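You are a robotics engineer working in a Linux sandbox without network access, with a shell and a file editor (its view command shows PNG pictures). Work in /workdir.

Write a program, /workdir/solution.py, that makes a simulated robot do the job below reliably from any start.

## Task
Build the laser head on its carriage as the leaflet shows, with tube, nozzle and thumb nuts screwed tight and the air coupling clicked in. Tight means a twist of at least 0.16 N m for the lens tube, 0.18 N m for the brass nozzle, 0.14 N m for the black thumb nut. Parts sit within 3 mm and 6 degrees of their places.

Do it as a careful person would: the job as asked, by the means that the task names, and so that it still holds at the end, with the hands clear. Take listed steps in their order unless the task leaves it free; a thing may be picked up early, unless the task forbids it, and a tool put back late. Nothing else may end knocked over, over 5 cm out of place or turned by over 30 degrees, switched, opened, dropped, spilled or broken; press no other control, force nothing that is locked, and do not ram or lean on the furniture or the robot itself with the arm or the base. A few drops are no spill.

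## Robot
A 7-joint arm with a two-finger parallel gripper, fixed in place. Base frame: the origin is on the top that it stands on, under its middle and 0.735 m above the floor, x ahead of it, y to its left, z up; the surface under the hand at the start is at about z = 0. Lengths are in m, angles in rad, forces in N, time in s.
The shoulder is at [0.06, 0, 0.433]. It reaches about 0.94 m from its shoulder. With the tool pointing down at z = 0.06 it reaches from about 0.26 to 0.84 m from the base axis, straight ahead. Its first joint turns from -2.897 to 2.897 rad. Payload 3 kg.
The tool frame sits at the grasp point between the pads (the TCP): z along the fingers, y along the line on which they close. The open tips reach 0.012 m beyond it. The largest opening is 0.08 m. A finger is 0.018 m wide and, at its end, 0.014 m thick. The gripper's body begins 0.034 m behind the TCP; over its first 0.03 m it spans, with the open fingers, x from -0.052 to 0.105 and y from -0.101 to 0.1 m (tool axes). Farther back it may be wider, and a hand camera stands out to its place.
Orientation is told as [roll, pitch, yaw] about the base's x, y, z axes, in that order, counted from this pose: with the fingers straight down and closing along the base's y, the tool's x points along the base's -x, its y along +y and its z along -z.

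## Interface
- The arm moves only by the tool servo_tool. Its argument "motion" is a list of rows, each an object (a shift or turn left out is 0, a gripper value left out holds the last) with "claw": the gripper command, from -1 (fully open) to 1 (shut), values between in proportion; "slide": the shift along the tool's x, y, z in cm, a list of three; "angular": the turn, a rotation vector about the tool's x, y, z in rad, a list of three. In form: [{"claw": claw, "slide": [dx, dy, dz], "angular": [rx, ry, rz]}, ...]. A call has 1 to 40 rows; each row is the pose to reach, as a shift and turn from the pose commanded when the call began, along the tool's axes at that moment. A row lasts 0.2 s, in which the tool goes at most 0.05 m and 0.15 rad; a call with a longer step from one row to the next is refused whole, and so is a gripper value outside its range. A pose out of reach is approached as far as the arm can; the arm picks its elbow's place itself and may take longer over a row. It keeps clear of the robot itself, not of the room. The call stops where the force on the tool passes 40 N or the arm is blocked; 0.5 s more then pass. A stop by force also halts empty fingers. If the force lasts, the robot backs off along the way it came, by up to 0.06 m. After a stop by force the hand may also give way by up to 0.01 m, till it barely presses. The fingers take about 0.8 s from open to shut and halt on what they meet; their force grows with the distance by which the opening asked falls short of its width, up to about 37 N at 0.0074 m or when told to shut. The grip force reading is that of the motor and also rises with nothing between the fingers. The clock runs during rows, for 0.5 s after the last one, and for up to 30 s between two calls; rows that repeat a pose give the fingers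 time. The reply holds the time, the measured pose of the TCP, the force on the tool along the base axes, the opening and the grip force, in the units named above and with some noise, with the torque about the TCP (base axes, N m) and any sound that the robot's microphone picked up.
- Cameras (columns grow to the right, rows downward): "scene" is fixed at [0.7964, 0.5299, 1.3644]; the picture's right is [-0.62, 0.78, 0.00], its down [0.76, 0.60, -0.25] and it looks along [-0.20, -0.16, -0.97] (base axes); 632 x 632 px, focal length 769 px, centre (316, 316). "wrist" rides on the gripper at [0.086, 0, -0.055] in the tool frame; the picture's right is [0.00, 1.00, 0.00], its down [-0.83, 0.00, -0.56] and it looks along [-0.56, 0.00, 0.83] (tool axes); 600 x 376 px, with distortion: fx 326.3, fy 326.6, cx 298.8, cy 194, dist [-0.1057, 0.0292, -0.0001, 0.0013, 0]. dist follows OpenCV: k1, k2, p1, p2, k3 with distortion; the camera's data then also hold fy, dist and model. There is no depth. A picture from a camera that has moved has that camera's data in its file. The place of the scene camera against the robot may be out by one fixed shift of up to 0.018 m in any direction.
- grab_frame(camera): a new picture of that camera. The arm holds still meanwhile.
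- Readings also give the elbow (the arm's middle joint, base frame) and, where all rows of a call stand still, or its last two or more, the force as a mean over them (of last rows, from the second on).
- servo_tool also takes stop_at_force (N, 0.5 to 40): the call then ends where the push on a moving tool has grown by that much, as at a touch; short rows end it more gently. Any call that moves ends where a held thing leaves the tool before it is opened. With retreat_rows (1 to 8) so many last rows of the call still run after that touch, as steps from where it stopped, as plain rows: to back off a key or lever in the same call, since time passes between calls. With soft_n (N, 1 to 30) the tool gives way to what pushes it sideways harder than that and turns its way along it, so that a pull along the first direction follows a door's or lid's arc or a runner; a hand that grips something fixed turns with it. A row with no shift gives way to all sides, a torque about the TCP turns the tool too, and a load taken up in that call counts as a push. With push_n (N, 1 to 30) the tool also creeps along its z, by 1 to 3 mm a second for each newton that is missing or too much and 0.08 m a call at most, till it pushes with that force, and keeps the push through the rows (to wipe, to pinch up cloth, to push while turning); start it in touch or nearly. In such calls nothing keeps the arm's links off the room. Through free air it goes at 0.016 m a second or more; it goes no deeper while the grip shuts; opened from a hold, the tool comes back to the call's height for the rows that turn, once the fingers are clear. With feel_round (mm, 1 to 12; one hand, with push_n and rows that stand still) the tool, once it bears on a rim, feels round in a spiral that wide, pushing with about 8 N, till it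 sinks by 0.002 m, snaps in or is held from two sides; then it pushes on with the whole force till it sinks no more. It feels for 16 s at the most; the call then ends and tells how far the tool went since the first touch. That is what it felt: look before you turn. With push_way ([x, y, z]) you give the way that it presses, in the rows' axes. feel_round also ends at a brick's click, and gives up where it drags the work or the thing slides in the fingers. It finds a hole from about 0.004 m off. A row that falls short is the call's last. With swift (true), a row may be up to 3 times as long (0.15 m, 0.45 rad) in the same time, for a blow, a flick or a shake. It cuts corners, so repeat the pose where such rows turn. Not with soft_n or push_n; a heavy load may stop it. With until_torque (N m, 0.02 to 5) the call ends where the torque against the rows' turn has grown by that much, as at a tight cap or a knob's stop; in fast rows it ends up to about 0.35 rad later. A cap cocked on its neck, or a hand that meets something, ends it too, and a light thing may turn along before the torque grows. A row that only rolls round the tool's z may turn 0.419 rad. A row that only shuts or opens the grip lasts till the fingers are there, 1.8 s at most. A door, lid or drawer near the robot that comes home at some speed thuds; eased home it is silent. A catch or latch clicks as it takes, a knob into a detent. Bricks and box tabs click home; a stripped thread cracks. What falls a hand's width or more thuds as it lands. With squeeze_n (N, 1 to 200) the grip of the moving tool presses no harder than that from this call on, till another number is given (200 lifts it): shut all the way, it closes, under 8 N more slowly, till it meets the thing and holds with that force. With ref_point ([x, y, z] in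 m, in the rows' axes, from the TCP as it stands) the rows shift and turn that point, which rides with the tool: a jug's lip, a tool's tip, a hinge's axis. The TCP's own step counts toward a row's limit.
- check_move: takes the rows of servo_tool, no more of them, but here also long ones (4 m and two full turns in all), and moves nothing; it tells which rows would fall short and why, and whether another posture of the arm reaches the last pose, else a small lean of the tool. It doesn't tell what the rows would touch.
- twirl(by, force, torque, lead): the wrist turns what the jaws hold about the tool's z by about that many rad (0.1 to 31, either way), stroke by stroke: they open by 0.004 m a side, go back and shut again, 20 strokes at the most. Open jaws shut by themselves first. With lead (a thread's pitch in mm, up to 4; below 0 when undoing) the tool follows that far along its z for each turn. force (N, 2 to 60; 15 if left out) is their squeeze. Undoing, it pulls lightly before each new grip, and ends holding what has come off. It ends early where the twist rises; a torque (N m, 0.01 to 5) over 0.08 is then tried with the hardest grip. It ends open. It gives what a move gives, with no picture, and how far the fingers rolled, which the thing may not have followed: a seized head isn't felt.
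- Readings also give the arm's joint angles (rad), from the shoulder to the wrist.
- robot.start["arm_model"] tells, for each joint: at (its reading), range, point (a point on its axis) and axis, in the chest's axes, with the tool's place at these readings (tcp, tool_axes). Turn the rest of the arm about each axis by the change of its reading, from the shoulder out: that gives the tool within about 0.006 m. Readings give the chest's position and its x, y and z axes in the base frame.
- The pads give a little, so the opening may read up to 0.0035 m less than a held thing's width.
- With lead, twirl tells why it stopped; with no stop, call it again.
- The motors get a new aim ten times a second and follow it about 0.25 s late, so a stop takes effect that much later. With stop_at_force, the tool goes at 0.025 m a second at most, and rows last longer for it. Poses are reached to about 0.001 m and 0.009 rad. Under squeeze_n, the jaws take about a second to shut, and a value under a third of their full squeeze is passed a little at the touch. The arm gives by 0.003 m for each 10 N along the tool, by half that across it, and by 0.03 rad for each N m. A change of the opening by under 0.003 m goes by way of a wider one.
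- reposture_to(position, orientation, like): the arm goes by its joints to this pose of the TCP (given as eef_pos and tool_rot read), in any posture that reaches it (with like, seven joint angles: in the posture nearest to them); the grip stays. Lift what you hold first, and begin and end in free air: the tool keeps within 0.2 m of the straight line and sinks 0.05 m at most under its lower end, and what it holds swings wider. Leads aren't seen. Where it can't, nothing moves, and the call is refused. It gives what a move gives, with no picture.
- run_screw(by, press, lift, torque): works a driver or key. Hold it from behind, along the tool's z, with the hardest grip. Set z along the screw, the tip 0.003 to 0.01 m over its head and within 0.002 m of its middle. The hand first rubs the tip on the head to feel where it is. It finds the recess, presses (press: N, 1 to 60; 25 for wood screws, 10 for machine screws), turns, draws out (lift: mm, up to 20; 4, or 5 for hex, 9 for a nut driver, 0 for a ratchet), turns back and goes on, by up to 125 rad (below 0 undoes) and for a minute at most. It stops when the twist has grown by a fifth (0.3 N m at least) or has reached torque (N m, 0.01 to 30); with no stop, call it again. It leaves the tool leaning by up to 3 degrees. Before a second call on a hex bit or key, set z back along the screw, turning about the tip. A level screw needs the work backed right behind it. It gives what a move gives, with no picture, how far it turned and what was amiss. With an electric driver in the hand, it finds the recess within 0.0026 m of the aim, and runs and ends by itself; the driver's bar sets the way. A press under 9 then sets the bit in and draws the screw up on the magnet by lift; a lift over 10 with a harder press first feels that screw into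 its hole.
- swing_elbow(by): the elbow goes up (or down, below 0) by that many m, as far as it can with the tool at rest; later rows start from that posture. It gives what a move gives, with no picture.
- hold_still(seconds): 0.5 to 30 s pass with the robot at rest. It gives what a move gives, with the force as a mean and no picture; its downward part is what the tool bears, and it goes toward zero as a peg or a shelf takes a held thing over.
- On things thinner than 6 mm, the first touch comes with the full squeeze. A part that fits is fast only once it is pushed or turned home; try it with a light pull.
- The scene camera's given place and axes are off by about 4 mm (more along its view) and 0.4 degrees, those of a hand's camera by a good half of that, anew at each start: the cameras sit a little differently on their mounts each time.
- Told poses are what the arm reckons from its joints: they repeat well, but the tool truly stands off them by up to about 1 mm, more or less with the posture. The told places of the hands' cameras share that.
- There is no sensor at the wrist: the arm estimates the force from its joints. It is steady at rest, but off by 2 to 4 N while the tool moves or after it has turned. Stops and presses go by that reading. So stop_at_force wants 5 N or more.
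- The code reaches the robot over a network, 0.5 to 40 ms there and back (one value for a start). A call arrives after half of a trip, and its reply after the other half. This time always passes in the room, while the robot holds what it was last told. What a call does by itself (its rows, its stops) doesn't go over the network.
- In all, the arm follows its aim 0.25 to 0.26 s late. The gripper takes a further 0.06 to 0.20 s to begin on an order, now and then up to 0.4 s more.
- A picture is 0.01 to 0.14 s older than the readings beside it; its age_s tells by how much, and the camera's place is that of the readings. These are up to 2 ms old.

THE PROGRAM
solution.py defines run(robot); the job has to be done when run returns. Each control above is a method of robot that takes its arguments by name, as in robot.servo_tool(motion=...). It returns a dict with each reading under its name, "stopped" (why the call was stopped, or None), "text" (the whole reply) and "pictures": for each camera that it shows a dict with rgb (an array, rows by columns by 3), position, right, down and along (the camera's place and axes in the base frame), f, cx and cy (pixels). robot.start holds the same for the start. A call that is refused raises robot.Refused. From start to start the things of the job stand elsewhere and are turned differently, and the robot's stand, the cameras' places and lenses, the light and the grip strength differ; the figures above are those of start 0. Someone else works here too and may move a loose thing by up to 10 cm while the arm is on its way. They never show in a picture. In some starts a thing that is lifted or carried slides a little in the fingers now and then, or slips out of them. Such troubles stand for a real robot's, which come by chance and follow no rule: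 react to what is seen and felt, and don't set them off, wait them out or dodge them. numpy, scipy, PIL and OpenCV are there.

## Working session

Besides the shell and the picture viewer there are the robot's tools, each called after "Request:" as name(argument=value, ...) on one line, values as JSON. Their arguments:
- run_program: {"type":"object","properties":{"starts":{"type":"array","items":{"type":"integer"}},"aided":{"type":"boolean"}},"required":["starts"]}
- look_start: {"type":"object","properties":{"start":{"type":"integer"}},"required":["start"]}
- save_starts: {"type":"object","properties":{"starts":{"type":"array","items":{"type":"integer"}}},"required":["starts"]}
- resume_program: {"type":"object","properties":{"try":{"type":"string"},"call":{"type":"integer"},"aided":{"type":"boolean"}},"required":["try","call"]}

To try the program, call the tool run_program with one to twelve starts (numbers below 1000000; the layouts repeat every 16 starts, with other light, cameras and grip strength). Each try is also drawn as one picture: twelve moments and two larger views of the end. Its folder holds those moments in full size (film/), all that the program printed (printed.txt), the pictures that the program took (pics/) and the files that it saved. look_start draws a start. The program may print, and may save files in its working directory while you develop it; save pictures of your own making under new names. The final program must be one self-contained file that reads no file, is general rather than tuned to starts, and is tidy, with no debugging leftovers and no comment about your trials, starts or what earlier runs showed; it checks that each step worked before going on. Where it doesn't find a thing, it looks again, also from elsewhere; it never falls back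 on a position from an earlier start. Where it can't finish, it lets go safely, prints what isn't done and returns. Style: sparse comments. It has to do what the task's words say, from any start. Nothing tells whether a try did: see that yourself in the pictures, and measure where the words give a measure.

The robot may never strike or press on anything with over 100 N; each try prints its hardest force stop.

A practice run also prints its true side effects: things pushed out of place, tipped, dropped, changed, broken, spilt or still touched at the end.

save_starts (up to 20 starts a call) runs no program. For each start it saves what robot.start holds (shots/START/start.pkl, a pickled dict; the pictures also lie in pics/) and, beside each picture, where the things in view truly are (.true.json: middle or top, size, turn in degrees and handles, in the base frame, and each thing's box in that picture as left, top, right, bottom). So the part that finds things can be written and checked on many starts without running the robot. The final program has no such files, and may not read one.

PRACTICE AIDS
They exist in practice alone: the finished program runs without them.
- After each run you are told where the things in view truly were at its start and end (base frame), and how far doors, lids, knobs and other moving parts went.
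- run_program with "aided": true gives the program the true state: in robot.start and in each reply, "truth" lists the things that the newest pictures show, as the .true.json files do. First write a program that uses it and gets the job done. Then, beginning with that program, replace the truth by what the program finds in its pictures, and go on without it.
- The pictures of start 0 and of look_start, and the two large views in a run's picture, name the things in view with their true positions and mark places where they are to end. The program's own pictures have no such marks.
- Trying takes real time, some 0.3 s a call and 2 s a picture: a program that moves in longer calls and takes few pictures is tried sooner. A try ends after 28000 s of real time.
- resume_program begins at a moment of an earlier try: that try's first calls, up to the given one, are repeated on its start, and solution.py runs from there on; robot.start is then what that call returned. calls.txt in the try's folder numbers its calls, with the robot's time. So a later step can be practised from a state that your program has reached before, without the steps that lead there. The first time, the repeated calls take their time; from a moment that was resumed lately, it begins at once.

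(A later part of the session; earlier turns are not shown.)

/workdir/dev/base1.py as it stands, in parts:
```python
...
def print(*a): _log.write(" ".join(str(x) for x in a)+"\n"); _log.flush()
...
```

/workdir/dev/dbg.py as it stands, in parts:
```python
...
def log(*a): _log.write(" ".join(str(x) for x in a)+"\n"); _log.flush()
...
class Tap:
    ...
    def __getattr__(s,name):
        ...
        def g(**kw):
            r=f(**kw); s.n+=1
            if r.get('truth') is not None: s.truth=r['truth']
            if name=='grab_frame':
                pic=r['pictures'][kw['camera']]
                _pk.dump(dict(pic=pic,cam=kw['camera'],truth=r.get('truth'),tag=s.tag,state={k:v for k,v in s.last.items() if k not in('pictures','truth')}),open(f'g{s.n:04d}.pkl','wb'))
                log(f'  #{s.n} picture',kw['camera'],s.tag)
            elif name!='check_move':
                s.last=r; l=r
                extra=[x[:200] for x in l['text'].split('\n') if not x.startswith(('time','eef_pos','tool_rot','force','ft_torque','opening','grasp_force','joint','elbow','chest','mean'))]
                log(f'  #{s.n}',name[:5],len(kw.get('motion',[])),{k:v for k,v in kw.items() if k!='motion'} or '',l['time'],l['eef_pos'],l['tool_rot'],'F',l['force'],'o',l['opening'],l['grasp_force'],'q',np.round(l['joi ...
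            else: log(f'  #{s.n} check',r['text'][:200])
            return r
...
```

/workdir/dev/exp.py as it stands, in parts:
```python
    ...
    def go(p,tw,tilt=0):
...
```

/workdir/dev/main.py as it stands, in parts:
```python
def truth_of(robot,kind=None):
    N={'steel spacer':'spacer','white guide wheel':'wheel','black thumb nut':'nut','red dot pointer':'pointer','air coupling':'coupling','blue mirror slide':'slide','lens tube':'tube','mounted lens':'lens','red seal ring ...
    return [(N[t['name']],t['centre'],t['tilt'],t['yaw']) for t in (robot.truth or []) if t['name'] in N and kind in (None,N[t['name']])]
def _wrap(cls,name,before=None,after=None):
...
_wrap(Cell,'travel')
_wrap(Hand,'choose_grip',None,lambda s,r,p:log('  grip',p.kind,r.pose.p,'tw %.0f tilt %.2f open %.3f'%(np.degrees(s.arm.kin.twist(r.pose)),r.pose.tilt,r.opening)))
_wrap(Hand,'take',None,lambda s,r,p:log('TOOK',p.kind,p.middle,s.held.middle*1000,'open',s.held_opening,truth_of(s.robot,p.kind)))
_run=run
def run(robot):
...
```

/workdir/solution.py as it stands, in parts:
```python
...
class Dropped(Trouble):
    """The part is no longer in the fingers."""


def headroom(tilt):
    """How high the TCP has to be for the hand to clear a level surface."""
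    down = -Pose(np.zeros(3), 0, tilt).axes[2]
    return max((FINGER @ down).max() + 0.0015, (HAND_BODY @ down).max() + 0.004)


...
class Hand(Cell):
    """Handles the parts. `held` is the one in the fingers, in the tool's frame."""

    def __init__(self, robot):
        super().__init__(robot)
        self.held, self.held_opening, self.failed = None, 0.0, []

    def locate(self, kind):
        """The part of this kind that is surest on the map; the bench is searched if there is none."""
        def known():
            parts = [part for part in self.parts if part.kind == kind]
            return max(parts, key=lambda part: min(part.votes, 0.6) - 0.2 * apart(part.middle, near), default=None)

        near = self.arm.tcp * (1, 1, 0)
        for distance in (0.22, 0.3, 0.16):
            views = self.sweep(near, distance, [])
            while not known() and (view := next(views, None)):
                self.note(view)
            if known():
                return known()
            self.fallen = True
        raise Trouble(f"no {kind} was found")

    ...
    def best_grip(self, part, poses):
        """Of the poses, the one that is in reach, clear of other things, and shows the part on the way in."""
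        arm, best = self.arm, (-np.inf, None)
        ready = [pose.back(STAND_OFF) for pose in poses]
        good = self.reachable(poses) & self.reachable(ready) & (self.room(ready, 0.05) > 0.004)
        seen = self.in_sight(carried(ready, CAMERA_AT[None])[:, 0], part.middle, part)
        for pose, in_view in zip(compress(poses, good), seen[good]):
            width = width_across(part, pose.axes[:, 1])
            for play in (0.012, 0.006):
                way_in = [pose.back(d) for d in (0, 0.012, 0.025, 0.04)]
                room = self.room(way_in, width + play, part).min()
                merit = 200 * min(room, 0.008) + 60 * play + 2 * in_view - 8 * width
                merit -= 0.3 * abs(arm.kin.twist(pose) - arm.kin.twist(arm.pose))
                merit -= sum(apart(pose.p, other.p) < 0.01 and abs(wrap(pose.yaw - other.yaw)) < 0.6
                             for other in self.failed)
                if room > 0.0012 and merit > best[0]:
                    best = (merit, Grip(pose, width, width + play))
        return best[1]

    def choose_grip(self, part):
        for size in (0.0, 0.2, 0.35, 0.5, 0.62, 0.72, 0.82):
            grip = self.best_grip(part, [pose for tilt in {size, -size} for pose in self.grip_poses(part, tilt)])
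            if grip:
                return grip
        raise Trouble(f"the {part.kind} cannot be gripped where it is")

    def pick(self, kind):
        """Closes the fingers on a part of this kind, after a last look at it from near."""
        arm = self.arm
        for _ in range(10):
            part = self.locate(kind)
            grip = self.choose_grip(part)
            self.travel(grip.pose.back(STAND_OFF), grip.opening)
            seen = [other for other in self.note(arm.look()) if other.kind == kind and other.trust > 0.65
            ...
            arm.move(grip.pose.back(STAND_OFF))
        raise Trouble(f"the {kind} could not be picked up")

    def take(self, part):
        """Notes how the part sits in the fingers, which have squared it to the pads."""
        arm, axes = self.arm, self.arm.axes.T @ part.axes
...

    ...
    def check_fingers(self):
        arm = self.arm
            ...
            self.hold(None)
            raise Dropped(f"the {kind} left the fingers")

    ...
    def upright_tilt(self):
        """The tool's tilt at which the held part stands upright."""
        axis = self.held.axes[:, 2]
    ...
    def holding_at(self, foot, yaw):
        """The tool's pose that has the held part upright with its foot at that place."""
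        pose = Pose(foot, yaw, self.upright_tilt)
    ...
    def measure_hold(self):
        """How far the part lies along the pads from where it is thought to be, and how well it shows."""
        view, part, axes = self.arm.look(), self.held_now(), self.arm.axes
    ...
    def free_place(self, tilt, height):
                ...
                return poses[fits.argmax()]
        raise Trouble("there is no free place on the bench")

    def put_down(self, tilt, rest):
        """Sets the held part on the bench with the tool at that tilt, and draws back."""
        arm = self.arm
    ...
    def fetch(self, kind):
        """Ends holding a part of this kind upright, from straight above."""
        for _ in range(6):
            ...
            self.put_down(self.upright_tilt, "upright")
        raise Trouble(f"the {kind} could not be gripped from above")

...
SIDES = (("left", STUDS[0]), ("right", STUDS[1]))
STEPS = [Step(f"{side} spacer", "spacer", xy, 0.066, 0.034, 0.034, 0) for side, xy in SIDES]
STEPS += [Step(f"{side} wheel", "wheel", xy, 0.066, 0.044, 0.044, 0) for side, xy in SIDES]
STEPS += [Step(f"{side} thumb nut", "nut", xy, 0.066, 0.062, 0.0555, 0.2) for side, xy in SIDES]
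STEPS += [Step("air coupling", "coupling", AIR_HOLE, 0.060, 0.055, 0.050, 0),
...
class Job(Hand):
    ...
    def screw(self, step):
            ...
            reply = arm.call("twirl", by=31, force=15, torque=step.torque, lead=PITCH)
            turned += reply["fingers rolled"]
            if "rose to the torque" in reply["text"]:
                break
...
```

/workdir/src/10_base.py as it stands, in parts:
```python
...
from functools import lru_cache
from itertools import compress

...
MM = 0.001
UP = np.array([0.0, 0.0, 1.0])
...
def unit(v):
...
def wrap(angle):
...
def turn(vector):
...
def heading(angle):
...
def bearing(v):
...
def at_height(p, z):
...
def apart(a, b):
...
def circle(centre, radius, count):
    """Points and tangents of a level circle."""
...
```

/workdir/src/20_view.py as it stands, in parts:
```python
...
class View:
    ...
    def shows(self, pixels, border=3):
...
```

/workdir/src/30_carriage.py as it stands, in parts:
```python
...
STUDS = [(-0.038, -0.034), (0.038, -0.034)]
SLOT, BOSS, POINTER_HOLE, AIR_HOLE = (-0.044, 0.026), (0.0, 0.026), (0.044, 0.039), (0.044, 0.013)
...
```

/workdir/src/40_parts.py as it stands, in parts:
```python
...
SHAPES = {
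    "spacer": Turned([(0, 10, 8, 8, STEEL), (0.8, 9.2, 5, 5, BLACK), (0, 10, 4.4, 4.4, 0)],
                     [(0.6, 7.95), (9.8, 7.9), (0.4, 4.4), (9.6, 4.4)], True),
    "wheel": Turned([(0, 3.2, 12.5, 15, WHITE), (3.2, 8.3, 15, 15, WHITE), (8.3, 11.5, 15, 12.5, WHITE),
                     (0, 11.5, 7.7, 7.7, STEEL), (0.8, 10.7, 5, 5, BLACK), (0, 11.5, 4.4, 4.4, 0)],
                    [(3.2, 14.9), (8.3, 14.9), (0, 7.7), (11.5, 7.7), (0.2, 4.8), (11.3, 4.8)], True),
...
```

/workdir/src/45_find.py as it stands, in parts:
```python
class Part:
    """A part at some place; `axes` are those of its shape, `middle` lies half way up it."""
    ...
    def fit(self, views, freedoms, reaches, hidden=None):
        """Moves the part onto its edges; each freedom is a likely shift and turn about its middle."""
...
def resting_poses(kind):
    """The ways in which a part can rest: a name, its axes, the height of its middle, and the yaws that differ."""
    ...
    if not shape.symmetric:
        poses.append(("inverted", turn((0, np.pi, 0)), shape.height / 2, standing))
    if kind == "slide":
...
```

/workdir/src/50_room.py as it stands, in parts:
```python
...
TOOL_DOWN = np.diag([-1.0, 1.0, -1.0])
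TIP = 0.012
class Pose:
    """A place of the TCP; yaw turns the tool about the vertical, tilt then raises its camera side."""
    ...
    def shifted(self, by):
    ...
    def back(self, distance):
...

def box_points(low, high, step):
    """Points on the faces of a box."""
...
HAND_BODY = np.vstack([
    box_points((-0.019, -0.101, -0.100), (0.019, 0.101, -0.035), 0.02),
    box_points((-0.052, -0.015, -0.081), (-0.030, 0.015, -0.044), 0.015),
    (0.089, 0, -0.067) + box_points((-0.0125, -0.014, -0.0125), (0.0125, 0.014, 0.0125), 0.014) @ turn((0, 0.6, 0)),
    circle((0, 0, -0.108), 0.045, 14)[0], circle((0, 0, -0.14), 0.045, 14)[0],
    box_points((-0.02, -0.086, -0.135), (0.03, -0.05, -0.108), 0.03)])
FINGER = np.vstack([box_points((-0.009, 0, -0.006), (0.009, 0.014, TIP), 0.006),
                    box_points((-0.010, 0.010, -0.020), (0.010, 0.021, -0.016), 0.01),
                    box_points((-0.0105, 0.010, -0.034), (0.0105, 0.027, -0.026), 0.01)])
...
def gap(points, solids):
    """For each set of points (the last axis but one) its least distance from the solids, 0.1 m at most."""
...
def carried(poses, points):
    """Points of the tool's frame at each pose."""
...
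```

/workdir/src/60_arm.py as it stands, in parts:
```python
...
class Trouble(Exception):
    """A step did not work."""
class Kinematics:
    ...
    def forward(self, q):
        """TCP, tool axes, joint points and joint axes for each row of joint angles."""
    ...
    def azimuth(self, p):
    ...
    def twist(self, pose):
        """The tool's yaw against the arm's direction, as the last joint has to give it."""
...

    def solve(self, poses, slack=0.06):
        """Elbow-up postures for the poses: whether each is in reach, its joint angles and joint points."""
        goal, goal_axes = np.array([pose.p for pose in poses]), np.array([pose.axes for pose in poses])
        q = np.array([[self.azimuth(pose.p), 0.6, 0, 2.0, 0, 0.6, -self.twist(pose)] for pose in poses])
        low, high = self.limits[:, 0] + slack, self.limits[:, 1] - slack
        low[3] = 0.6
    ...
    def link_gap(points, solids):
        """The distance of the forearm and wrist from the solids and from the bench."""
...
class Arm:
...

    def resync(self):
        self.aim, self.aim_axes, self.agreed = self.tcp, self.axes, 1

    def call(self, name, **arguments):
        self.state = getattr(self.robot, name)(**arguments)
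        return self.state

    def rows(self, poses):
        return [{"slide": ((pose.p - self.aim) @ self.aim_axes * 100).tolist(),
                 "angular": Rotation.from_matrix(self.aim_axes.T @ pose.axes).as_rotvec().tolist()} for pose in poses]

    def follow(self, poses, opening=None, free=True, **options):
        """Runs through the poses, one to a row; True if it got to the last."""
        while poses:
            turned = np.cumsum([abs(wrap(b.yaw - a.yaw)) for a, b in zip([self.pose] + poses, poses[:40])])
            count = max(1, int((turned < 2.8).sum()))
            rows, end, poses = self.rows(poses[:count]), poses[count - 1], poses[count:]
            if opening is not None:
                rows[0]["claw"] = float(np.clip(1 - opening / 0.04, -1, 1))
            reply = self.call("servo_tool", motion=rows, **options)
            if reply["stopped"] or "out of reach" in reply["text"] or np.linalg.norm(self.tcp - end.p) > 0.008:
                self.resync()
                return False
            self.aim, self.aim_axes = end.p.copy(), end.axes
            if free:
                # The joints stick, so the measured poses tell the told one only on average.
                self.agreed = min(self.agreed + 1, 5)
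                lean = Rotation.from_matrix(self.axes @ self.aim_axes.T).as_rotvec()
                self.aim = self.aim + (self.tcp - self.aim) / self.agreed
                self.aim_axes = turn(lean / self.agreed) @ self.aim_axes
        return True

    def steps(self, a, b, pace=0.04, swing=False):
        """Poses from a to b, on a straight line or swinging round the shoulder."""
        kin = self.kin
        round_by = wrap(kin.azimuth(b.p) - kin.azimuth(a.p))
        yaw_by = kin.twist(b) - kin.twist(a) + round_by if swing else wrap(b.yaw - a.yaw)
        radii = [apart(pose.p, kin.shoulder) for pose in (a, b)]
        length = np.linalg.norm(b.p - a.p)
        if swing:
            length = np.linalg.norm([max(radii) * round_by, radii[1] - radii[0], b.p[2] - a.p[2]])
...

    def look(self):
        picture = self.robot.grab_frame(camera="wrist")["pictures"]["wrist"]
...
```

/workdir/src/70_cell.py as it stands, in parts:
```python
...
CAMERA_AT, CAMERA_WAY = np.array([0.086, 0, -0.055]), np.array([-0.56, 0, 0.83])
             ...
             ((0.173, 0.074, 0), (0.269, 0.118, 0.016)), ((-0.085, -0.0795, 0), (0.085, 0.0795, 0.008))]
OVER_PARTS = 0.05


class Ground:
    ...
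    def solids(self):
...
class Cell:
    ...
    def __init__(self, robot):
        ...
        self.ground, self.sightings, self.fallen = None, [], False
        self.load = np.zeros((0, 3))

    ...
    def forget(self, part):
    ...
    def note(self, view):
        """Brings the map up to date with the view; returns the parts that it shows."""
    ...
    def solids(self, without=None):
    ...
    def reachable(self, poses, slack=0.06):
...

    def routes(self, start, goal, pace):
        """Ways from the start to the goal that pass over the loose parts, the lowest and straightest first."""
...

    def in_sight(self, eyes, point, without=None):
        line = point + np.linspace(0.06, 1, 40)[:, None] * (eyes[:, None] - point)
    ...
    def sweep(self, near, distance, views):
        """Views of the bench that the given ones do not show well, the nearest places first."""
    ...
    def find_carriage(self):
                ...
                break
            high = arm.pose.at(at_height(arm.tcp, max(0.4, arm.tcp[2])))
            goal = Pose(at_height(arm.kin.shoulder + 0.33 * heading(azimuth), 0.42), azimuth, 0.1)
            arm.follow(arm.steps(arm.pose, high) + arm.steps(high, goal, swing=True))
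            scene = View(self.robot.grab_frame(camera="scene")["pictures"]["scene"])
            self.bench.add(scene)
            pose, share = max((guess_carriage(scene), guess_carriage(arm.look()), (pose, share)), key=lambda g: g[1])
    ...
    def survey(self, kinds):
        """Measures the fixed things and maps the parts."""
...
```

View /workdir/runs/014_start2/film.png

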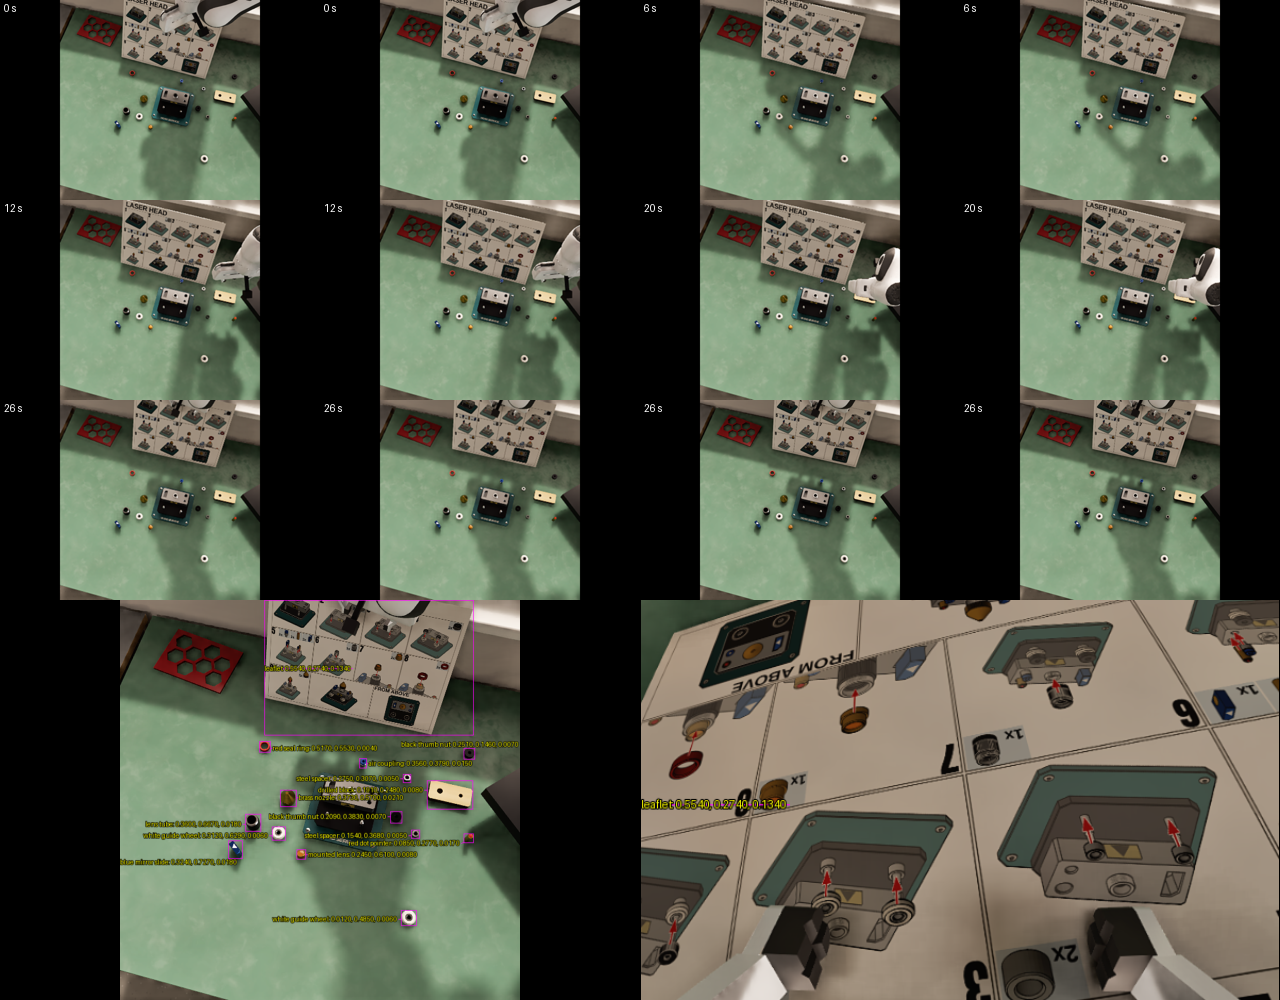

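```bash
cd /workdir && mkdir -p bak && cp -r src bak/src_0830 && python3 - <<'EOF'
import re
p='src/60_arm.py'; s=open(p).read()
s=s.replace('''    def solve(self, poses, slack=0.06):
        """Elbow-up postures for the poses: whether each is in reach, its joint angles and joint points."""
        goal, goal_axes = np.array([pose.p for pose in poses]), np.array([pose.axes for pose in poses])
        q = np.array([[self.azimuth(pose.p), 0.6, 0, 2.0, 0, 0.6, -self.twist(pose)] for pose in poses])
''','''    def solve(self, poses, slack=0.06, like=None):
        """Postures for the poses, elbow-up or like a given one: whether each is in reach, its angles and points."""
        goal, goal_axes = np.array([pose.p for pose in poses]), np.array([pose.axes for pose in poses])
        q = np.array([like or [self.azimuth(pose.p), 0.6, 0, 2.0, 0, 0.6, -self.twist(pose)] for pose in poses])
''')
i=s.index('    def resync(self):'); j=s.index('    def look(self):')
s=s[:i]+'''    def resync(self):
        self.aim, self.aim_axes = self.tcp, self.axes

    def call(self, name, **arguments):
        self.state = getattr(self.robot, name)(**arguments)
        return self.state

    def arrived(self, goal):
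        if self.state["stopped"] or "out of reach" in self.state["text"] or np.linalg.norm(self.tcp - goal.p) > 0.008:
            self.resync()
            return False
        self.aim, self.aim_axes = goal.p.copy(), goal.axes
        return True

    def move(self, goal, pace=0.03, **options):
        """Goes straight to the goal, so far in each row; True if it got there."""
        poses = between(self.pose, goal, pace)
        for first in range(0, len(poses), 40):
            some = poses[first:first + 40]
            rows = [{"slide": ((pose.p - self.aim) @ self.aim_axes * 100).tolist(),
                     "angular": Rotation.from_matrix(self.aim_axes.T @ pose.axes).as_rotvec().tolist()}
                    for pose in some]
            self.call("servo_tool", motion=rows, **options)
            if not self.arrived(some[-1]):
                return False
        return True

    def swing(self, goal, posture):
        """Goes to the goal by the joints, which all turn evenly; True if it got there."""
        orientation = Rotation.from_matrix(goal.axes @ TOOL_DOWN).as_euler("xyz")
        self.call("reposture_to", position=goal.p.tolist(), orientation=orientation.tolist(), like=posture.tolist())
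        return self.arrived(goal)

    def feel(self, goal, force=5.0, pace=0.002):
        """Goes slowly toward the goal; True if it touched something on the way."""
        return not self.move(goal, pace, stop_at_force=force)

    def press(self, force, rows, **options):
        self.call("servo_tool", motion=[{}] * rows, push_n=force, **options)
        self.resync()
        return self.state["text"]

    def jaws(self, opening, **options):
        self.call("servo_tool", motion=[{"claw": float(np.clip(1 - opening / 0.04, -1, 1))}], **options)

'''+s[j:]
open(p,'w').write(s)

p='src/50_room.py'; s=open(p).read()
s=s.replace('''def box_points(low, high, step):''','''Frame = namedtuple("Frame", "p axes")


def between(a, b, pace):
    """Poses on the straight line from a to b; longer moves start and end gently."""
    yaw_by = wrap(b.yaw - a.yaw)
    count = int(np.ceil(max(np.linalg.norm(b.p - a.p) / pace, np.hypot(yaw_by, b.tilt - a.tilt) / 0.1, 1)))
    shares = np.arange(1, count + 1) / count
    if count > 1:
        shares = np.r_[0.4 / count, shares[:-1], 1 - 0.35 / count, 1]
    return [Pose(a.p + t * (b.p - a.p), a.yaw + t * yaw_by, a.tilt + t * (b.tilt - a.tilt)) for t in shares]


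def box_points(low, high, step):''')
open(p,'w').write(s)

p='src/70_cell.py'; s=open(p).read()
i=s.index('    def routes(self'); j=s.index('    def in_sight(self')
s=s[:i]+'''    def routes(self, start, goal):
        """Stops for passing over the loose parts from above the start to above the goal, the lowest first."""
        kin = self.arm.kin
        lowest = carried([start, goal], np.vstack([FINGER, self.load]))[..., 2].min(1)
        hub = kin.shoulder + 0.5 * heading(kin.azimuth(self.ground.spot((0, -0.12), 0)))
        for by_hub in (False, True):
            for height in (OVER_PARTS, 0.065, 0.085, 0.11, 0.15, 0.22, 0.32):
                for backward in (False, True) if start.tilt or goal.tilt else (False,):
                    stops = [pose.back(rise / np.cos(pose.tilt)) if backward else pose.shifted(rise * UP)
                             for pose, rise in zip((start, goal), np.maximum(height - lowest, 0))]
                    if by_hub:
                        z = max(stop.p[2] for stop in stops)
                        stops[1:1] = [Pose(at_height(hub, z), kin.twist(stop) + kin.azimuth(hub), stop.tilt)
                                      for stop in stops]
                    yield stops

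    def route(self, goal, opening):
        """The first route with room enough, or the roomiest: its stops and the postures there."""
        arm, kin, start = self.arm, self.arm.kin, self.arm.pose
        wanted = min(0.014, self.room([start], arm.opening)[0] - 0.001, self.room([goal], opening)[0] - 0.001)
        best = (min(wanted, 0.004), None, None)
        for stops in self.routes(start, goal):
            risen, first, _ = kin.solve(stops[:1], 0.0, arm.state["joint angles"])
            in_reach, postures, _ = kin.solve(stops[1:], 0.02)
            if not (risen[0] or np.allclose(stops[0].p, start.p)) or not in_reach.all():
                continue
            path = np.vstack([np.linspace(a, b, 2 + int(np.abs(b - a) @ JOINT_REACH / 0.02))
                              for a, b in zip(np.vstack([first, postures]), postures)])
            tcp, axes, points, _ = kin.forward(path)
            swung = list(map(Frame, tcp, axes))
            if carried(swung, np.vstack([FINGER, self.load]))[..., 2].min() < OVER_PARTS - 0.005:
                continue
            room = min(self.room(between(start, stops[0], 0.015), arm.opening).min(),
                       self.room(swung + between(stops[-1], goal, 0.015), opening).min())
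            if room >= best[0] and kin.link_gap(points, self.ground.tall).min() > 0:
                best = (room, stops, postures)
                if room >= wanted:
                    break
        if best[1] is None:
            raise Trouble("there is no clear way")
        return best[1:]

    def travel(self, goal, opening=None):
        """Goes to the goal through free air, and sets the fingers on the way."""
        arm = self.arm

        def straight(pose):
            return np.linalg.norm(pose.p - arm.aim) < 0.0005 or arm.move(pose)

        stops, postures = self.route(goal, opening or arm.opening)
        there = straight(stops[0])
        if there and opening and abs(opening - arm.opening) > 0.002:
            arm.jaws(opening)
        if not (there and all(map(arm.swing, stops[1:], postures)) and straight(goal)):
            raise Trouble(f"a move ended early ({arm.state['stopped'] or 'out of reach'})")

'''+s[j:]
s=s.replace('''OVER_PARTS = 0.05
''','''OVER_PARTS = 0.05
JOINT_REACH = np.array([0.7, 0.5, 0.3, 0.3, 0.15, 0.2, 0.1])
''')
s=s.replace('''            high = arm.pose.at(at_height(arm.tcp, max(0.4, arm.tcp[2])))
            goal = Pose(at_height(arm.kin.shoulder + 0.33 * heading(azimuth), 0.42), azimuth, 0.1)
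            arm.follow(arm.steps(arm.pose, high) + arm.steps(high, goal, swing=True))
''','''            goal = Pose(at_height(arm.kin.shoulder + 0.33 * heading(azimuth), 0.42), azimuth, 0.1)
            arm.move(arm.pose.at(at_height(arm.tcp, goal.p[2])))
            arm.swing(goal, arm.kin.solve([goal])[1][0])
''')
open(p,'w').write(s)
EOF
cat > src/80_hand.py <<'EOF'


# ---------------------------------------------------------------- picking up and putting down

# For each kind: the TCP's height over the foot of an upright part, and the stretch of it that the pads can hold.
GRIPS = {"spacer": (13.7, 0, 10), "wheel": (13.7, 3, 8.5), "nut": (14.5, 4, 13), "pointer": (32, 0, 34),
         "coupling": (27, 10.5, 24), "slide": (33, 0, 36), "tube": (30, 4, 28), "lens": (19, 0, 15),
         "ring": (13.7, 0, 8.5), "nozzle": (14.5, 0, 15)}
SQUEEZE, STAND_OFF = 30, 0.055
# The tool's tilts at picking up and at putting down that tip a part over by about a quarter turn.
TIPPINGS = [(0.9, -0.62), (0.85, -0.54), (0.78, -0.46)]
# `then` is the tilt at which to put the part down if it cannot go to its place as it is, `rest` how it rests then.
Grip = namedtuple("Grip", "pose width opening then rest")


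class Dropped(Trouble):
    """The part is no longer in the fingers."""


def headroom(tilt):
    """How high the TCP has to be for the hand to clear a level surface."""
    return max(hang(FINGER, tilt) + 0.0015, hang(HAND_BODY, tilt) + 0.004)


def hang(points, tilt):
    """How far under the TCP these points of the tool's frame reach."""
    return -(points @ Pose(np.zeros(3), 0, tilt).axes[2]).min()


def width_across(part, way):
    if part.kind == "slide":
        return 0.012 if abs(part.axes[:, 0] @ way) > 0.7 else 0.030
    return 2 * part.shape.radius


def hull_points(part):
    if part.kind == "slide":
        points = box_points((-0.006, -0.015, 0), (0.006, 0.015, part.shape.height), 0.008)
    else:
        points = np.vstack([circle((0, 0, z * MM), r * MM, 12)[0]
                            for z0, z1, r0, r1, _ in part.shape.bands for z, r in ((z0, r0), (z1, r1))])
    return part.foot + points @ part.axes.T


def resting(part, rest):
    """The part as it comes to rest on the bench when it is let go."""
    axis = part.axes[:, 2]
    level = {"upright": UP, "inverted": -UP, "lying": unit(axis * (1, 1, 0))}[rest]
    axes = turn(unit(np.cross(axis, level)) * np.arccos(np.clip(axis @ level, -1, 1))) @ part.axes
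    part = Part(part.kind, part.middle, axes, rest)
    part.middle = part.middle - hull_points(part)[:, 2].min() * UP
    return part


def pad_place(part, yaw, tilt, then):
    """Where the pads hold much of the part and the hand clears the bench, now and at the later tilt; or None."""
    hull, axes = hull_points(part), Pose(part.middle, yaw, tilt).axes
    line = part.foot + np.outer(np.arange(*GRIPS[part.kind][1:], 0.5) * MM, part.axes[:, 2])
    lowest, needed, best = at_height(part.middle, hull[:, 2].min() + headroom(tilt)), headroom(then), (0, None)
    for along, rise in np.mgrid[-0.02:0.0201:0.001, 0:0.0161:0.002].reshape(2, -1).T:
        tcp = lowest + along * heading(yaw) + rise * UP
        x, _, z = ((line - tcp) @ axes).T
        held = 0.5 * MM * np.sum((np.abs(x) < 0.0085) & (z < TIP - 0.0005) & (z > -0.006))
        fall = max(0, needed - hang((hull - tcp) @ axes, then))
        if held > 0.0045 and fall < 0.005:
            best = max(best, (min(held, 0.014) - fall - 0.02 * abs(along) + 0.002, (along, tcp[2])), key=lambda b: b[0])
    return best[1]


def grip_choices(part):
    """Sets of gripping poses, each with its `then` and `rest`: first those that bring the part nearer to upright."""
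    def poses(tilt, then):
        if part.rest == "lying":
            yaws = bearing(part.axes[:, 2]) + np.array([0, np.pi] if tilt == then else [0.0])
        elif part.kind == "slide":
            yaws = bearing(part.axes[:, 0]) + np.arange(4) * np.pi / 2
        else:
            yaws = np.radians(np.arange(0, 360, 12))
        if part.rest == "upright":
            return [Pose(part.foot + max(GRIPS[part.kind][0] * MM, headroom(tilt)) * UP, yaw, tilt) for yaw in yaws]
        places = [pad_place(part, yaw, tilt, then) for yaw in yaws[:4]]
        return [Pose(at_height(part.middle, place[1]) + place[0] * heading(yaw), yaw, tilt)
                for yaw, place in zip(yaws, cycle(places)) if place]

    if part.rest != "upright":
        for tilts in TIPPINGS:
            for tilt, then in (tilts, tilts[::-1]) if part.rest == "inverted" else (tilts,):
                if found := poses(tilt, then):
                    yield found, then, "upright" if part.rest == "lying" else "lying"
            if part.rest == "lying" and found:
                break
    for tilt in (0.0, 0.2, -0.2, 0.35, -0.35, 0.5, -0.5, 0.62, -0.62, 0.72, 0.82):
        if found := poses(tilt, tilt):
            yield found, tilt, part.rest


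class Hand(Cell):
    """Handles the parts. `held` is the one in the fingers, in the tool's frame."""

    def __init__(self, robot):
        super().__init__(robot)
        self.held, self.held_opening, self.failed = None, 0.0, []

    def locate(self, kind):
        """The part of this kind that is surest on the map; the bench is searched if there is none."""
        def known():
            parts = [part for part in self.parts if part.kind == kind]
            return max(parts, key=lambda part: min(part.votes, 0.6) - 0.2 * apart(part.middle, near), default=None)

        near = self.arm.tcp * (1, 1, 0)
        for distance in (0.22, 0.3, 0.16):
            views = self.sweep(near, distance, [])
            while not known() and (view := next(views, None)):
                self.note(view)
            if known():
                return known()
            self.fallen = True
        raise Trouble(f"no {kind} was found")

    def best_grip(self, part, poses, then, rest):
        """Of the poses, the one that is in reach, clear of other things, and shows the part on the way in."""
        arm, best = self.arm, (-np.inf, None)
        ready = [pose.back(STAND_OFF) for pose in poses]
        good = self.reachable(poses) & self.reachable(ready) & (self.room(ready, 0.05, part, NO_LOAD) > 0.004)
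        seen = self.in_sight(carried(ready, CAMERA_AT[None])[:, 0], part.middle, part)
        for pose, in_view in zip(compress(poses, good), seen[good]):
            width = width_across(part, pose.axes[:, 1])
            for play in (0.012, 0.006):
                way_in = [pose.back(d) for d in (0, 0.012, 0.025, 0.04)]
                room = self.room(way_in, width + play, part, NO_LOAD).min()
                merit = 200 * min(room, 0.008) + 60 * play + 2 * in_view - 8 * width
                merit -= 0.3 * abs(arm.kin.twist(pose) - arm.kin.twist(arm.pose))
                merit -= sum(apart(pose.p, other.p) < 0.01 and abs(wrap(pose.yaw - other.yaw)) < 0.6
                             for other in self.failed)
                if room > 0.0012 and merit > best[0]:
                    best = (merit, Grip(pose, width, width + play, then, rest))
        return best[1]

    def choose_grip(self, part):
        for choice in grip_choices(part):
            if grip := self.best_grip(part, *choice):
                return grip
        raise Trouble(f"the {part.kind} cannot be gripped where it is")

    def pick(self, kind):
        """Closes the fingers on a part of this kind, after a last look at it from near; returns the grip."""
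        arm = self.arm
        for _ in range(10):
            part = self.locate(kind)
            grip = self.choose_grip(part)
            self.travel(grip.pose.back(STAND_OFF), grip.opening)
            seen = [other for other in self.note(arm.look()) if other.kind == kind and other.trust > 0.65
                    and other.rest == part.rest and apart(other.middle, part.middle) < 0.012]
            if not seen:
                self.failed.append(grip.pose)
                part.votes -= 0.3
                continue
            part, planned = seen[0], grip
            grip = self.choose_grip(part)
            if abs(wrap(grip.pose.yaw - planned.pose.yaw)) + abs(grip.pose.tilt - planned.pose.tilt) > 0.3:
                continue
            if grip.opening != planned.opening:
                arm.jaws(grip.opening)
            if arm.move(grip.pose.back(0.04), 0.01) and self.close_on(part, grip.pose, grip.width):
                return grip
            self.failed.append(grip.pose)
            arm.jaws(grip.opening)
            arm.move(grip.pose.back(STAND_OFF))
        raise Trouble(f"the {kind} could not be picked up")

    def close_on(self, part, pose, width):
        """Goes in to the pose and grips; True if the fingers are then on something of that width."""
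        arm = self.arm
        if arm.feel(pose, 8, 0.005):
            return False
        arm.jaws(0, squeeze_n=SQUEEZE)
        if not -0.006 < arm.opening - width < 0.0015:
            return False
        self.take(part)
        return True

    def take(self, part):
        """Notes how the part sits in the fingers, which have squared it to the pads."""
        arm, axes = self.arm, self.arm.axes.T @ part.axes
        lengthwise, closing = unit(axes[:, 2] * (1, 0, 1)), np.array([0, 1.0, 0])
        across = max((closing, -closing, np.cross(closing, lengthwise), np.cross(lengthwise, closing)),
                     key=lambda way: way @ axes[:, 0])
        middle = (part.middle - arm.tcp) @ arm.axes * (1, 0, 1)
        self.hold(Part(part.kind, middle, np.c_[across, np.cross(lengthwise, across), lengthwise], part.rest))
        self.held_opening = arm.opening
        self.forget(part)

    def hold(self, part):
        self.held, self.load = part, hull_points(part) if part else NO_LOAD

    def held_at(self, pose):
        return Part(self.held.kind, pose.p + pose.axes @ self.held.middle, pose.axes @ self.held.axes, self.held.rest)

    def held_now(self):
        return self.held_at(Frame(self.arm.tcp, self.arm.axes))

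    def check_fingers(self):
        arm = self.arm
        if arm.opening < self.held_opening - 0.005 or arm.state["grasp_force"] < 3:
            kind, self.fallen = self.held.kind, True
            self.hold(None)
            raise Dropped(f"the {kind} left the fingers")

    def carry(self, goal):
        try:
            self.travel(goal)
        finally:
            self.check_fingers()

    @property
    def upright_tilt(self):
        """The tool's tilt at which the held part stands upright."""
        axis = self.held.axes[:, 2]
        tilt = float(np.arctan2(axis[0], -axis[2]))
        return tilt if abs(tilt) > 0.03 else 0.0

    def holding_at(self, foot, yaw):
        """The tool's pose that has the held part upright with its foot at that place."""
        pose = Pose(foot, yaw, self.upright_tilt)
        return pose.shifted(-pose.axes @ self.held.foot)

    def measure_hold(self):
        """How far the part lies along the pads from where it is thought to be, and how well it shows."""
        view, part, axes = self.arm.look(), self.held_now(), self.arm.axes
        before = part.middle
        part.fit([view], [(*0.002 * axes[:, 0], 0, 0, 0), (*0.0005 * axes[:, 1], 0, 0, 0)], (6, 4, 3, 2, 2))
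        return (part.middle - before) @ axes, part.share

    def free_place(self, tilt, rest):
        """A near pose for putting the held part on bare bench, where it can then be gripped in the best way."""
        arm, height = self.arm, max(hang(self.load, tilt), headroom(tilt))
        x, y = np.meshgrid(np.arange(-0.45, 0.46, 0.03), np.arange(-0.39, 0.1, 0.03))
        spots = self.ground.origin + np.c_[x.ravel(), y.ravel(), 0 * x.ravel()] @ self.ground.frame.T
        reach = np.linalg.norm((spots - arm.kin.shoulder)[:, :2], axis=1)
        bare = self.bench.at(spots[:, None] + circle((0, 0, 0), 0.05, 8)[0]).min(1) > 0.6
        clear = gap(spots[:, None] + 0.01 * UP, self.solids())
        good = bare & (reach > 0.34) & (reach < 0.72) & (clear > 0.04)
        cost = np.linalg.norm(spots - arm.tcp, axis=1) - 4 * np.minimum(clear, 0.08)
        opening = self.held_opening + 0.016
        for spot in spots[good][np.argsort(cost[good])][:25]:
            poses = [Pose(spot + height * UP, arm.pose.yaw + by, tilt) for by in np.radians(np.arange(0, 360, 20))]
            poses.sort(key=lambda pose: abs(arm.kin.twist(pose) - arm.kin.twist(arm.pose)))
            above = [pose.shifted(OVER_PARTS * UP) for pose in poses]
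            behind = [pose.back(STAND_OFF) for pose in poses]
            fits = self.reachable(poses, 0.12) & self.reachable(above, 0.12) & self.reachable(behind, 0.12)
            fits &= self.room(poses, opening) > min(0.02, height + 0.0035 - headroom(tilt))
            fits &= self.room(behind, opening) > 0.015
            for pose in list(compress(poses, fits))[::2]:
                part = resting(self.held_at(pose), rest)
                if self.best_grip(part, *next(grip_choices(part))):
                    return pose
        raise Trouble("there is no free place on the bench")

    def put_down(self, tilt, rest):
        """Sets the held part on the bench with the tool at that tilt, and draws back."""
        arm, goal = self.arm, self.free_place(tilt, rest)
        self.carry(goal.shifted(0.015 * UP))
        arm.feel(goal.at(at_height(goal.p, max(goal.p[2] - 0.002, headroom(tilt)))))
        part = resting(self.held_now(), rest)
        part.votes, part.grain, self.fallen = 0.5, 0.002, True
        self.let_go(0.014)
        arm.move(arm.pose.back(STAND_OFF))
        self.sightings.append(part)

    def let_go(self, play):
        self.arm.jaws(self.held_opening + play)
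        self.hold(None)

    def fetch(self, kind):
        """Ends holding a part of this kind upright, from straight above."""
        for _ in range(8):
            grip = self.pick(kind)
            if self.upright_tilt == 0:
                return
            self.put_down(grip.then, grip.rest)
        raise Trouble(f"the {kind} could not be gripped from above")
EOF
sed -i 's/^from itertools import compress/from itertools import compress, cycle/' src/10_base.py
python3 - <<'EOF'
p='/workdir/src/70_cell.py'; s=open(p).read()
s=s.replace("self.load = np.zeros((0, 3))","self.load = NO_LOAD").replace("JOINT_REACH =","NO_LOAD = np.zeros((0, 3))\nJOINT_REACH =")
open(p,'w').write(s)
EOF
cat > src/90_job.py <<'EOF'


# ---------------------------------------------------------------- the job

# Heights of the part's foot: `entry` where it meets its place, `start` where a push or a turn has to take over,
# `seat` where it ends. `torque` is the twist for a thread; at the opening `span` the fingertips meet the part's top.
Step = namedtuple("Step", "name kind xy entry start seat torque span")
SIDES = (("left", STUDS[0]), ("right", STUDS[1]))
STEPS = [Step(f"{side} spacer", "spacer", xy, 0.066, 0.034, 0.034, 0, 0.0115) for side, xy in SIDES]
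STEPS += [Step(f"{side} wheel", "wheel", xy, 0.066, 0.044, 0.044, 0, 0.014) for side, xy in SIDES]
STEPS += [Step(f"{side} thumb nut", "nut", xy, 0.066, 0.062, 0.0555, 0.22, 0.014) for side, xy in SIDES]
STEPS += [Step("air coupling", "coupling", AIR_HOLE, 0.060, 0.055, 0.050, 0, 0.002),
          Step("pointer", "pointer", POINTER_HOLE, 0.060, 0.042, 0.042, 0, 0.002),
          Step("mirror slide", "slide", SLOT, 0.060, 0.042, 0.042, 0, 0.002),
          Step("lens tube", "tube", BOSS, 0.068, 0.064, 0.060, 0.24, 0.012),
          Step("lens", "lens", BOSS, 0.096, 0.090, 0.090, 0, 0.004),
          Step("seal ring", "ring", BOSS, 0.105, 0.096, 0.096, 0, 0.02),
          Step("nozzle", "nozzle", BOSS, 0.105, 0.0935, 0.0895, 0.26, 0.001)]
PITCH = 1.0


class Job(Hand):
    def part_at(self, step, foot):
        return Part(step.kind, self.ground.spot(step.xy, foot + SHAPES[step.kind].height / 2), self.ground.frame)

    def roomiest(self, poses, opening):
        arm = self.arm
        turning = np.array([abs(arm.kin.twist(pose) - arm.kin.twist(arm.pose)) for pose in poses])
        room = np.minimum(self.room(poses, opening, load=NO_LOAD), 0.008)
        return poses[np.argmax(200 * room - 0.3 * turning - 10 * ~self.reachable(poses, 0.15))]

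    def insert(self, step):
        """Lowers the held part into its place as far as it goes without a push or a turn."""
        arm, ground = self.arm, self.ground
        yaws = ground.yaw + np.radians(np.arange(0, 360, 10))
        if step.kind == "slide":
            yaws = [ground.yaw - bearing(TOOL_DOWN @ self.held.axes[:, 0])]
        poses = [self.holding_at(ground.spot(step.xy, step.start), yaw) for yaw in yaws]
        yaw = self.roomiest(poses, self.held_opening + 0.008).yaw

        def at(z):
            return self.holding_at(ground.spot(step.xy, z), yaw)

        self.carry(at(step.entry + 0.016))
        shift, share = self.measure_hold()
        if share > 0.35 and np.abs(shift).max() < 0.002:
            self.hold(Part(step.kind, self.held.middle + shift, self.held.axes))
        arm.feel(at(step.entry + 0.005), 5, 0.004) or arm.feel(at(step.start - 0.003))
        for _ in range(3):
            self.check_fingers()
            before = self.held_now().foot[2]
            if before < step.start + 0.0013:
                return
            captive = "held from two sides" in arm.press(6, 4, feel_round=4)
            if self.held_now().foot[2] > before - 0.0015:
                break
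        self.check_fingers()
        if not captive:
            arm.move(arm.pose.shifted((step.entry + 0.016 - step.start) * UP), 0.01)
            raise Trouble(f"the {step.name} did not go in")

    def screw(self, step):
        """Turns the part down its thread; True if it came tight."""
        arm, left = self.arm, 2 * np.pi * ((step.start - step.seat) / MM / PITCH + 4)
        self.hold(None)
        for _ in range(6):
            reply = arm.call("twirl", by=31, force=15, torque=step.torque, lead=PITCH)
            arm.resync()
            left -= reply["fingers rolled"]
            if "rose to the torque" in reply["text"]:
                return True
            if left < 0 or "hold nothing" in reply["text"]:
                break
        return False

    def click(self):
        """Pushes the coupling home; True if it then stands a light pull."""
        arm = self.arm
        for force in (15, 22):
            arm.press(force, 10)
            home = arm.pose
            if arm.feel(home.shifted(0.008 * UP), 6, 0.001) and arm.tcp[2] < home.p[2] + 0.004:
                return True
        return False

    def fasten(self, step):
        """Makes the inserted part fast if it has to be, and lets go; True if that worked."""
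        if step.torque:
            return self.screw(step)
        fast = step.kind != "coupling" or self.click()
        self.let_go(0.008)
        return fast

    def feel_foot(self, step):
        """The height of the foot of what stands in the place, by a light touch on its top; None if nothing does."""
        arm, height = self.arm, SHAPES[step.kind].height + TIP

        def at(z):
            return arm.pose.at(self.ground.spot(step.xy, z + height))

        arm.move(arm.pose.at(at_height(arm.tcp, max(at(step.entry + 0.004).p[2], arm.tcp[2]))), 0.015)
        arm.jaws(step.span)
        arm.move(at(step.entry + 0.004), 0.005)
        touched = arm.feel(at(step.seat + 0.005), 5, 0.004) or arm.feel(at(step.seat - 0.004))
        foot = arm.tcp[2] - height
        arm.move(at(step.entry + 0.008), 0.015)
        return foot if touched else None

    def take_back(self, step, foot):
        """Takes a part that does not sit right out of its place again."""
        arm, part = self.arm, self.part_at(step, foot)
        pose = self.roomiest(next(grip_choices(part))[0], 2 * part.shape.radius + 0.008)
        width = width_across(part, pose.axes[:, 1])
        above = pose.shifted((step.entry - foot + part.shape.height + 0.004) * UP)
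        self.travel(above, width + 0.008)
        if not self.close_on(part, pose, width):
            arm.jaws(width + 0.008)
            arm.move(above, 0.01)
            raise Trouble(f"the {step.name} could not be taken back")
        for _ in range(3):
            if not arm.feel(arm.pose.at(above.p), 8):
                return self.check_fingers()
            if step.torque:
                arm.call("twirl", by=-31, force=20, lead=-PITCH)
                arm.resync()
                arm.jaws(0, squeeze_n=SQUEEZE)
        self.let_go(0.008)
        raise Trouble(f"the {step.name} is stuck")

    def install(self, step):
        """Fits one part, and tries again from wherever a failure has left it."""
        place, self.fallen, self.failed = self.ground.spot(step.xy, 0), False, []
        placed, fast, trouble = False, step.start == step.seat, None
        for _ in range(9):
            try:
                if placed:
                    foot = self.feel_foot(step)
                    if foot is not None and fast and abs(foot - step.seat) < 0.002:
                        return self.ground.fitted.append(self.part_at(step, step.seat))
                    trouble, self.fallen = Trouble(f"the {step.name} does not sit right"), True
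                    if foot is not None:
                        self.take_back(step, foot)
                    placed = False
                if self.held:
                    self.put_down(np.clip(self.upright_tilt, -0.62, 0.9), "upright")
                self.fetch(step.kind)
                self.insert(step)
                placed, fast = True, self.fasten(step)
            except Dropped as dropped:
                placed, trouble = apart(self.arm.tcp, place) < 0.015, dropped
            except Trouble as other:
                trouble = other
        raise trouble

    def withdraw(self):
        """Leaves the hand empty and well above the work."""
        arm = self.arm
        if self.held:
            try:
                self.put_down(np.clip(self.upright_tilt, -0.62, 0.9), "upright")
            except Trouble:
                pass
        arm.feel(arm.pose.at(at_height(arm.tcp, max(arm.tcp[2], 0.24))), 10, 0.005)


def run(robot):
    job, left = Job(robot), list(STEPS)
    try:
        job.survey([step.kind for step in STEPS])
        while left:
            job.install(left[0])
            left.pop(0)
    except Trouble as trouble:
        print(f"Stopped: {trouble}. Not fitted: {', '.join(step.name for step in left)}.")
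    job.withdraw()
EOF
python3 - <<'EOF'
p='/workdir/dev/main.py'; s=open(p).read()
s=s.replace("_run=run","""def _rel(s,step):
    return ((s.held_now().foot-s.ground.spot(step.xy,0))@s.arm.axes*1000).round(1) if s.held else None
def _true_hold(s):
    p=s.held_now(); c=[t for t in truth_of(s.robot,p.kind) if np.linalg.norm(np.array(t[1])-p.middle)<0.03]
    return [(((np.array(t[1])-p.middle)@s.arm.axes*1000).round(1),t[2]) for t in c]
_wrap(Hand,'measure_hold',None,lambda s,r:(log('HOLD',s.held.kind,(r[0]*1000).round(1),round(r[1],2),'true',_true_hold(s)),_pk.dump((s.held.kind,s.held.middle,s.held.axes),open('h%04d.pkl'%s.robot.n,'wb'))))
_wrap(Job,'insert',None,lambda s,r,step:log('IN',step.name,_rel(s,step),step.start))
_wrap(Job,'fasten',None,lambda s,r,step:log('FAST',step.name,r))
_wrap(Job,'feel_foot',None,lambda s,r,step:log('FOOT',step.name,None if r is None else round((r-step.seat)*1000,1)))
_wrap(Job,'take_back',lambda s,step,f:log('TAKEBACK',step.name,f))
_wrap(Hand,'put_down',lambda s,t,r:log('PUT',s.held.kind,t,r))
_wrap(Hand,'check_fingers'); _wrap(Hand,'pick'); _wrap(Hand,'free_place')
_run=run""")
s=s.replace("'tw %.0f tilt %.2f open %.3f'%(np.degrees(s.arm.kin.twist(r.pose)),r.pose.tilt,r.opening)","p.rest,'tw %.0f tilt %.2f open %.3f then %.2f %s'%(np.degrees(s.arm.kin.twist(r.pose)),r.pose.tilt,r.opening,r.then,r.rest)")
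open(p,'w').write(s)
p='/workdir/dev/dbg.py'; s=open(p).read()
s=s.replace("if k!='motion'}","if k not in('motion','position','orientation','like')}").replace("x[:200] for x","x[:400] for x")
s=s.replace("r=f(**kw); s.n+=1","""try: r=f(**kw)
            except s.Refused as e: log('  REFUSED',name,kw,e); raise
            s.n+=1""")
open(p,'w').write(s)
EOF
dev/build.sh dev/dbg.py dev/main.py && cd dev && python3 - <<'EOF'
from lib import *
for t in (0,.2,.35,.5,.62,.72,.78,.85,.9,.95,1.0,-.2,-.35,-.46,-.54,-.62,-.7): print(t,round(headroom(t)*1000,1),end='; ')
print()
for kind in SHAPES:
    for rest,axes,h,_ in resting_poses(kind)[1:]:
        part=Part(kind,np.array([0.5,0,h]),axes,rest)
        t=time.time(); ps,then,r=next(grip_choices(part)); 
        print(kind,rest,len(ps),(ps[0].p-(0.5,0,0))*1000,round(ps[0].yaw,2),ps[0].tilt,then,r,'fall %.1f'%(1000*(headroom(then)-hang((hull_points(part)-ps[0].p)@ps[0].axes,then))),round(time.time()-t,2))
EOF
```

```text
1794 solution.py
0 13.5; 0.2 15.0; 0.35 15.9; 0.5 16.3; 0.62 16.5; 0.72 16.5; 0.78 16.4; 0.85 16.2; 0.9 17.4; 0.95 20.7; 1.0 24.0; -0.2 15.0; -0.35 15.9; -0.46 16.2; -0.54 16.4; -0.62 17.2; -0.7 25.5; 
spacer lying 1 [ 7.      0.     17.6548] 0.0 0.9 -0.62 upright fall 4.3 0.02
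wheel lying 1 [10.      0.     17.8933] 0.0 0.9 -0.62 upright fall 0.7 0.02
nut inverted 30 [ 4.      0.     17.3822] 0.0 0.9 -0.62 lying fall 0.8 0.08
nut lying 1 [ 8.      0.     17.7911] 0.0 0.9 -0.62 upright fall 2.1 0.02
pointer inverted 30 [ 7.      0.     29.3822] 0.0 0.9 -0.62 lying fall 2.9 0.08
pointer lying 1 [ 0.      0.     17.5866] 0.0 0.9 -0.62 upright fall -0.6 0.01
coupling inverted 30 [ 5.      0.     17.3822] 0.0 0.9 -0.62 lying fall 4.5 0.06
coupling lying 1 [ 3.      0.     17.6377] 0.0 0.9 -0.62 upright fall -1.0 0.01
slide inverted 4 [-7.      0.     31.3822] 3.14 0.9 -0.62 lying fall 2.6 0.06
slide lying 1 [ 0.      0.     17.3822] 3.14 0.9 -0.62 upright fall -1.6 0.01
slide lying 1 [ 0.      0.     17.3822] 0.0 0.9 -0.62 upright fall -1.6 0.01
slide lying 1 [ 0.      0.     17.3822] 1.57 0.9 -0.62 upright fall -1.6 0.01
slide lying 1 [ 0.      0.     17.3822] -1.57 0.9 -0.62 upright fall -1.6 0.01
tube inverted 30 [ 2.      0.     23.3822] 0.0 0.9 -0.62 lying fall -0.0 0.06
tube lying 1 [ 0.      0.     17.8933] 0.0 0.9 -0.62 upright fall -1.6 0.02
lens inverted 30 [ 4.      0.     17.3822] 0.0 0.9 -0.62 lying fall 3.2 0.08
lens lying 1 [ 4.      0.     17.7229] 0.0 0.9 -0.62 upright fall 4.8 0.02
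ring lying 1 [ 8.      0.     17.8047] 0.0 0.9 -0.62 upright fall 4.1 0.02
nozzle inverted 30 [ 0.      0.     33.3822] 0.0 0.9 -0.62 lying fall -0.0 0.09
nozzle lying 1 [-5.      0.     17.9785] 0.0 0.9 -0.62 upright fall 0.9 0.02
```

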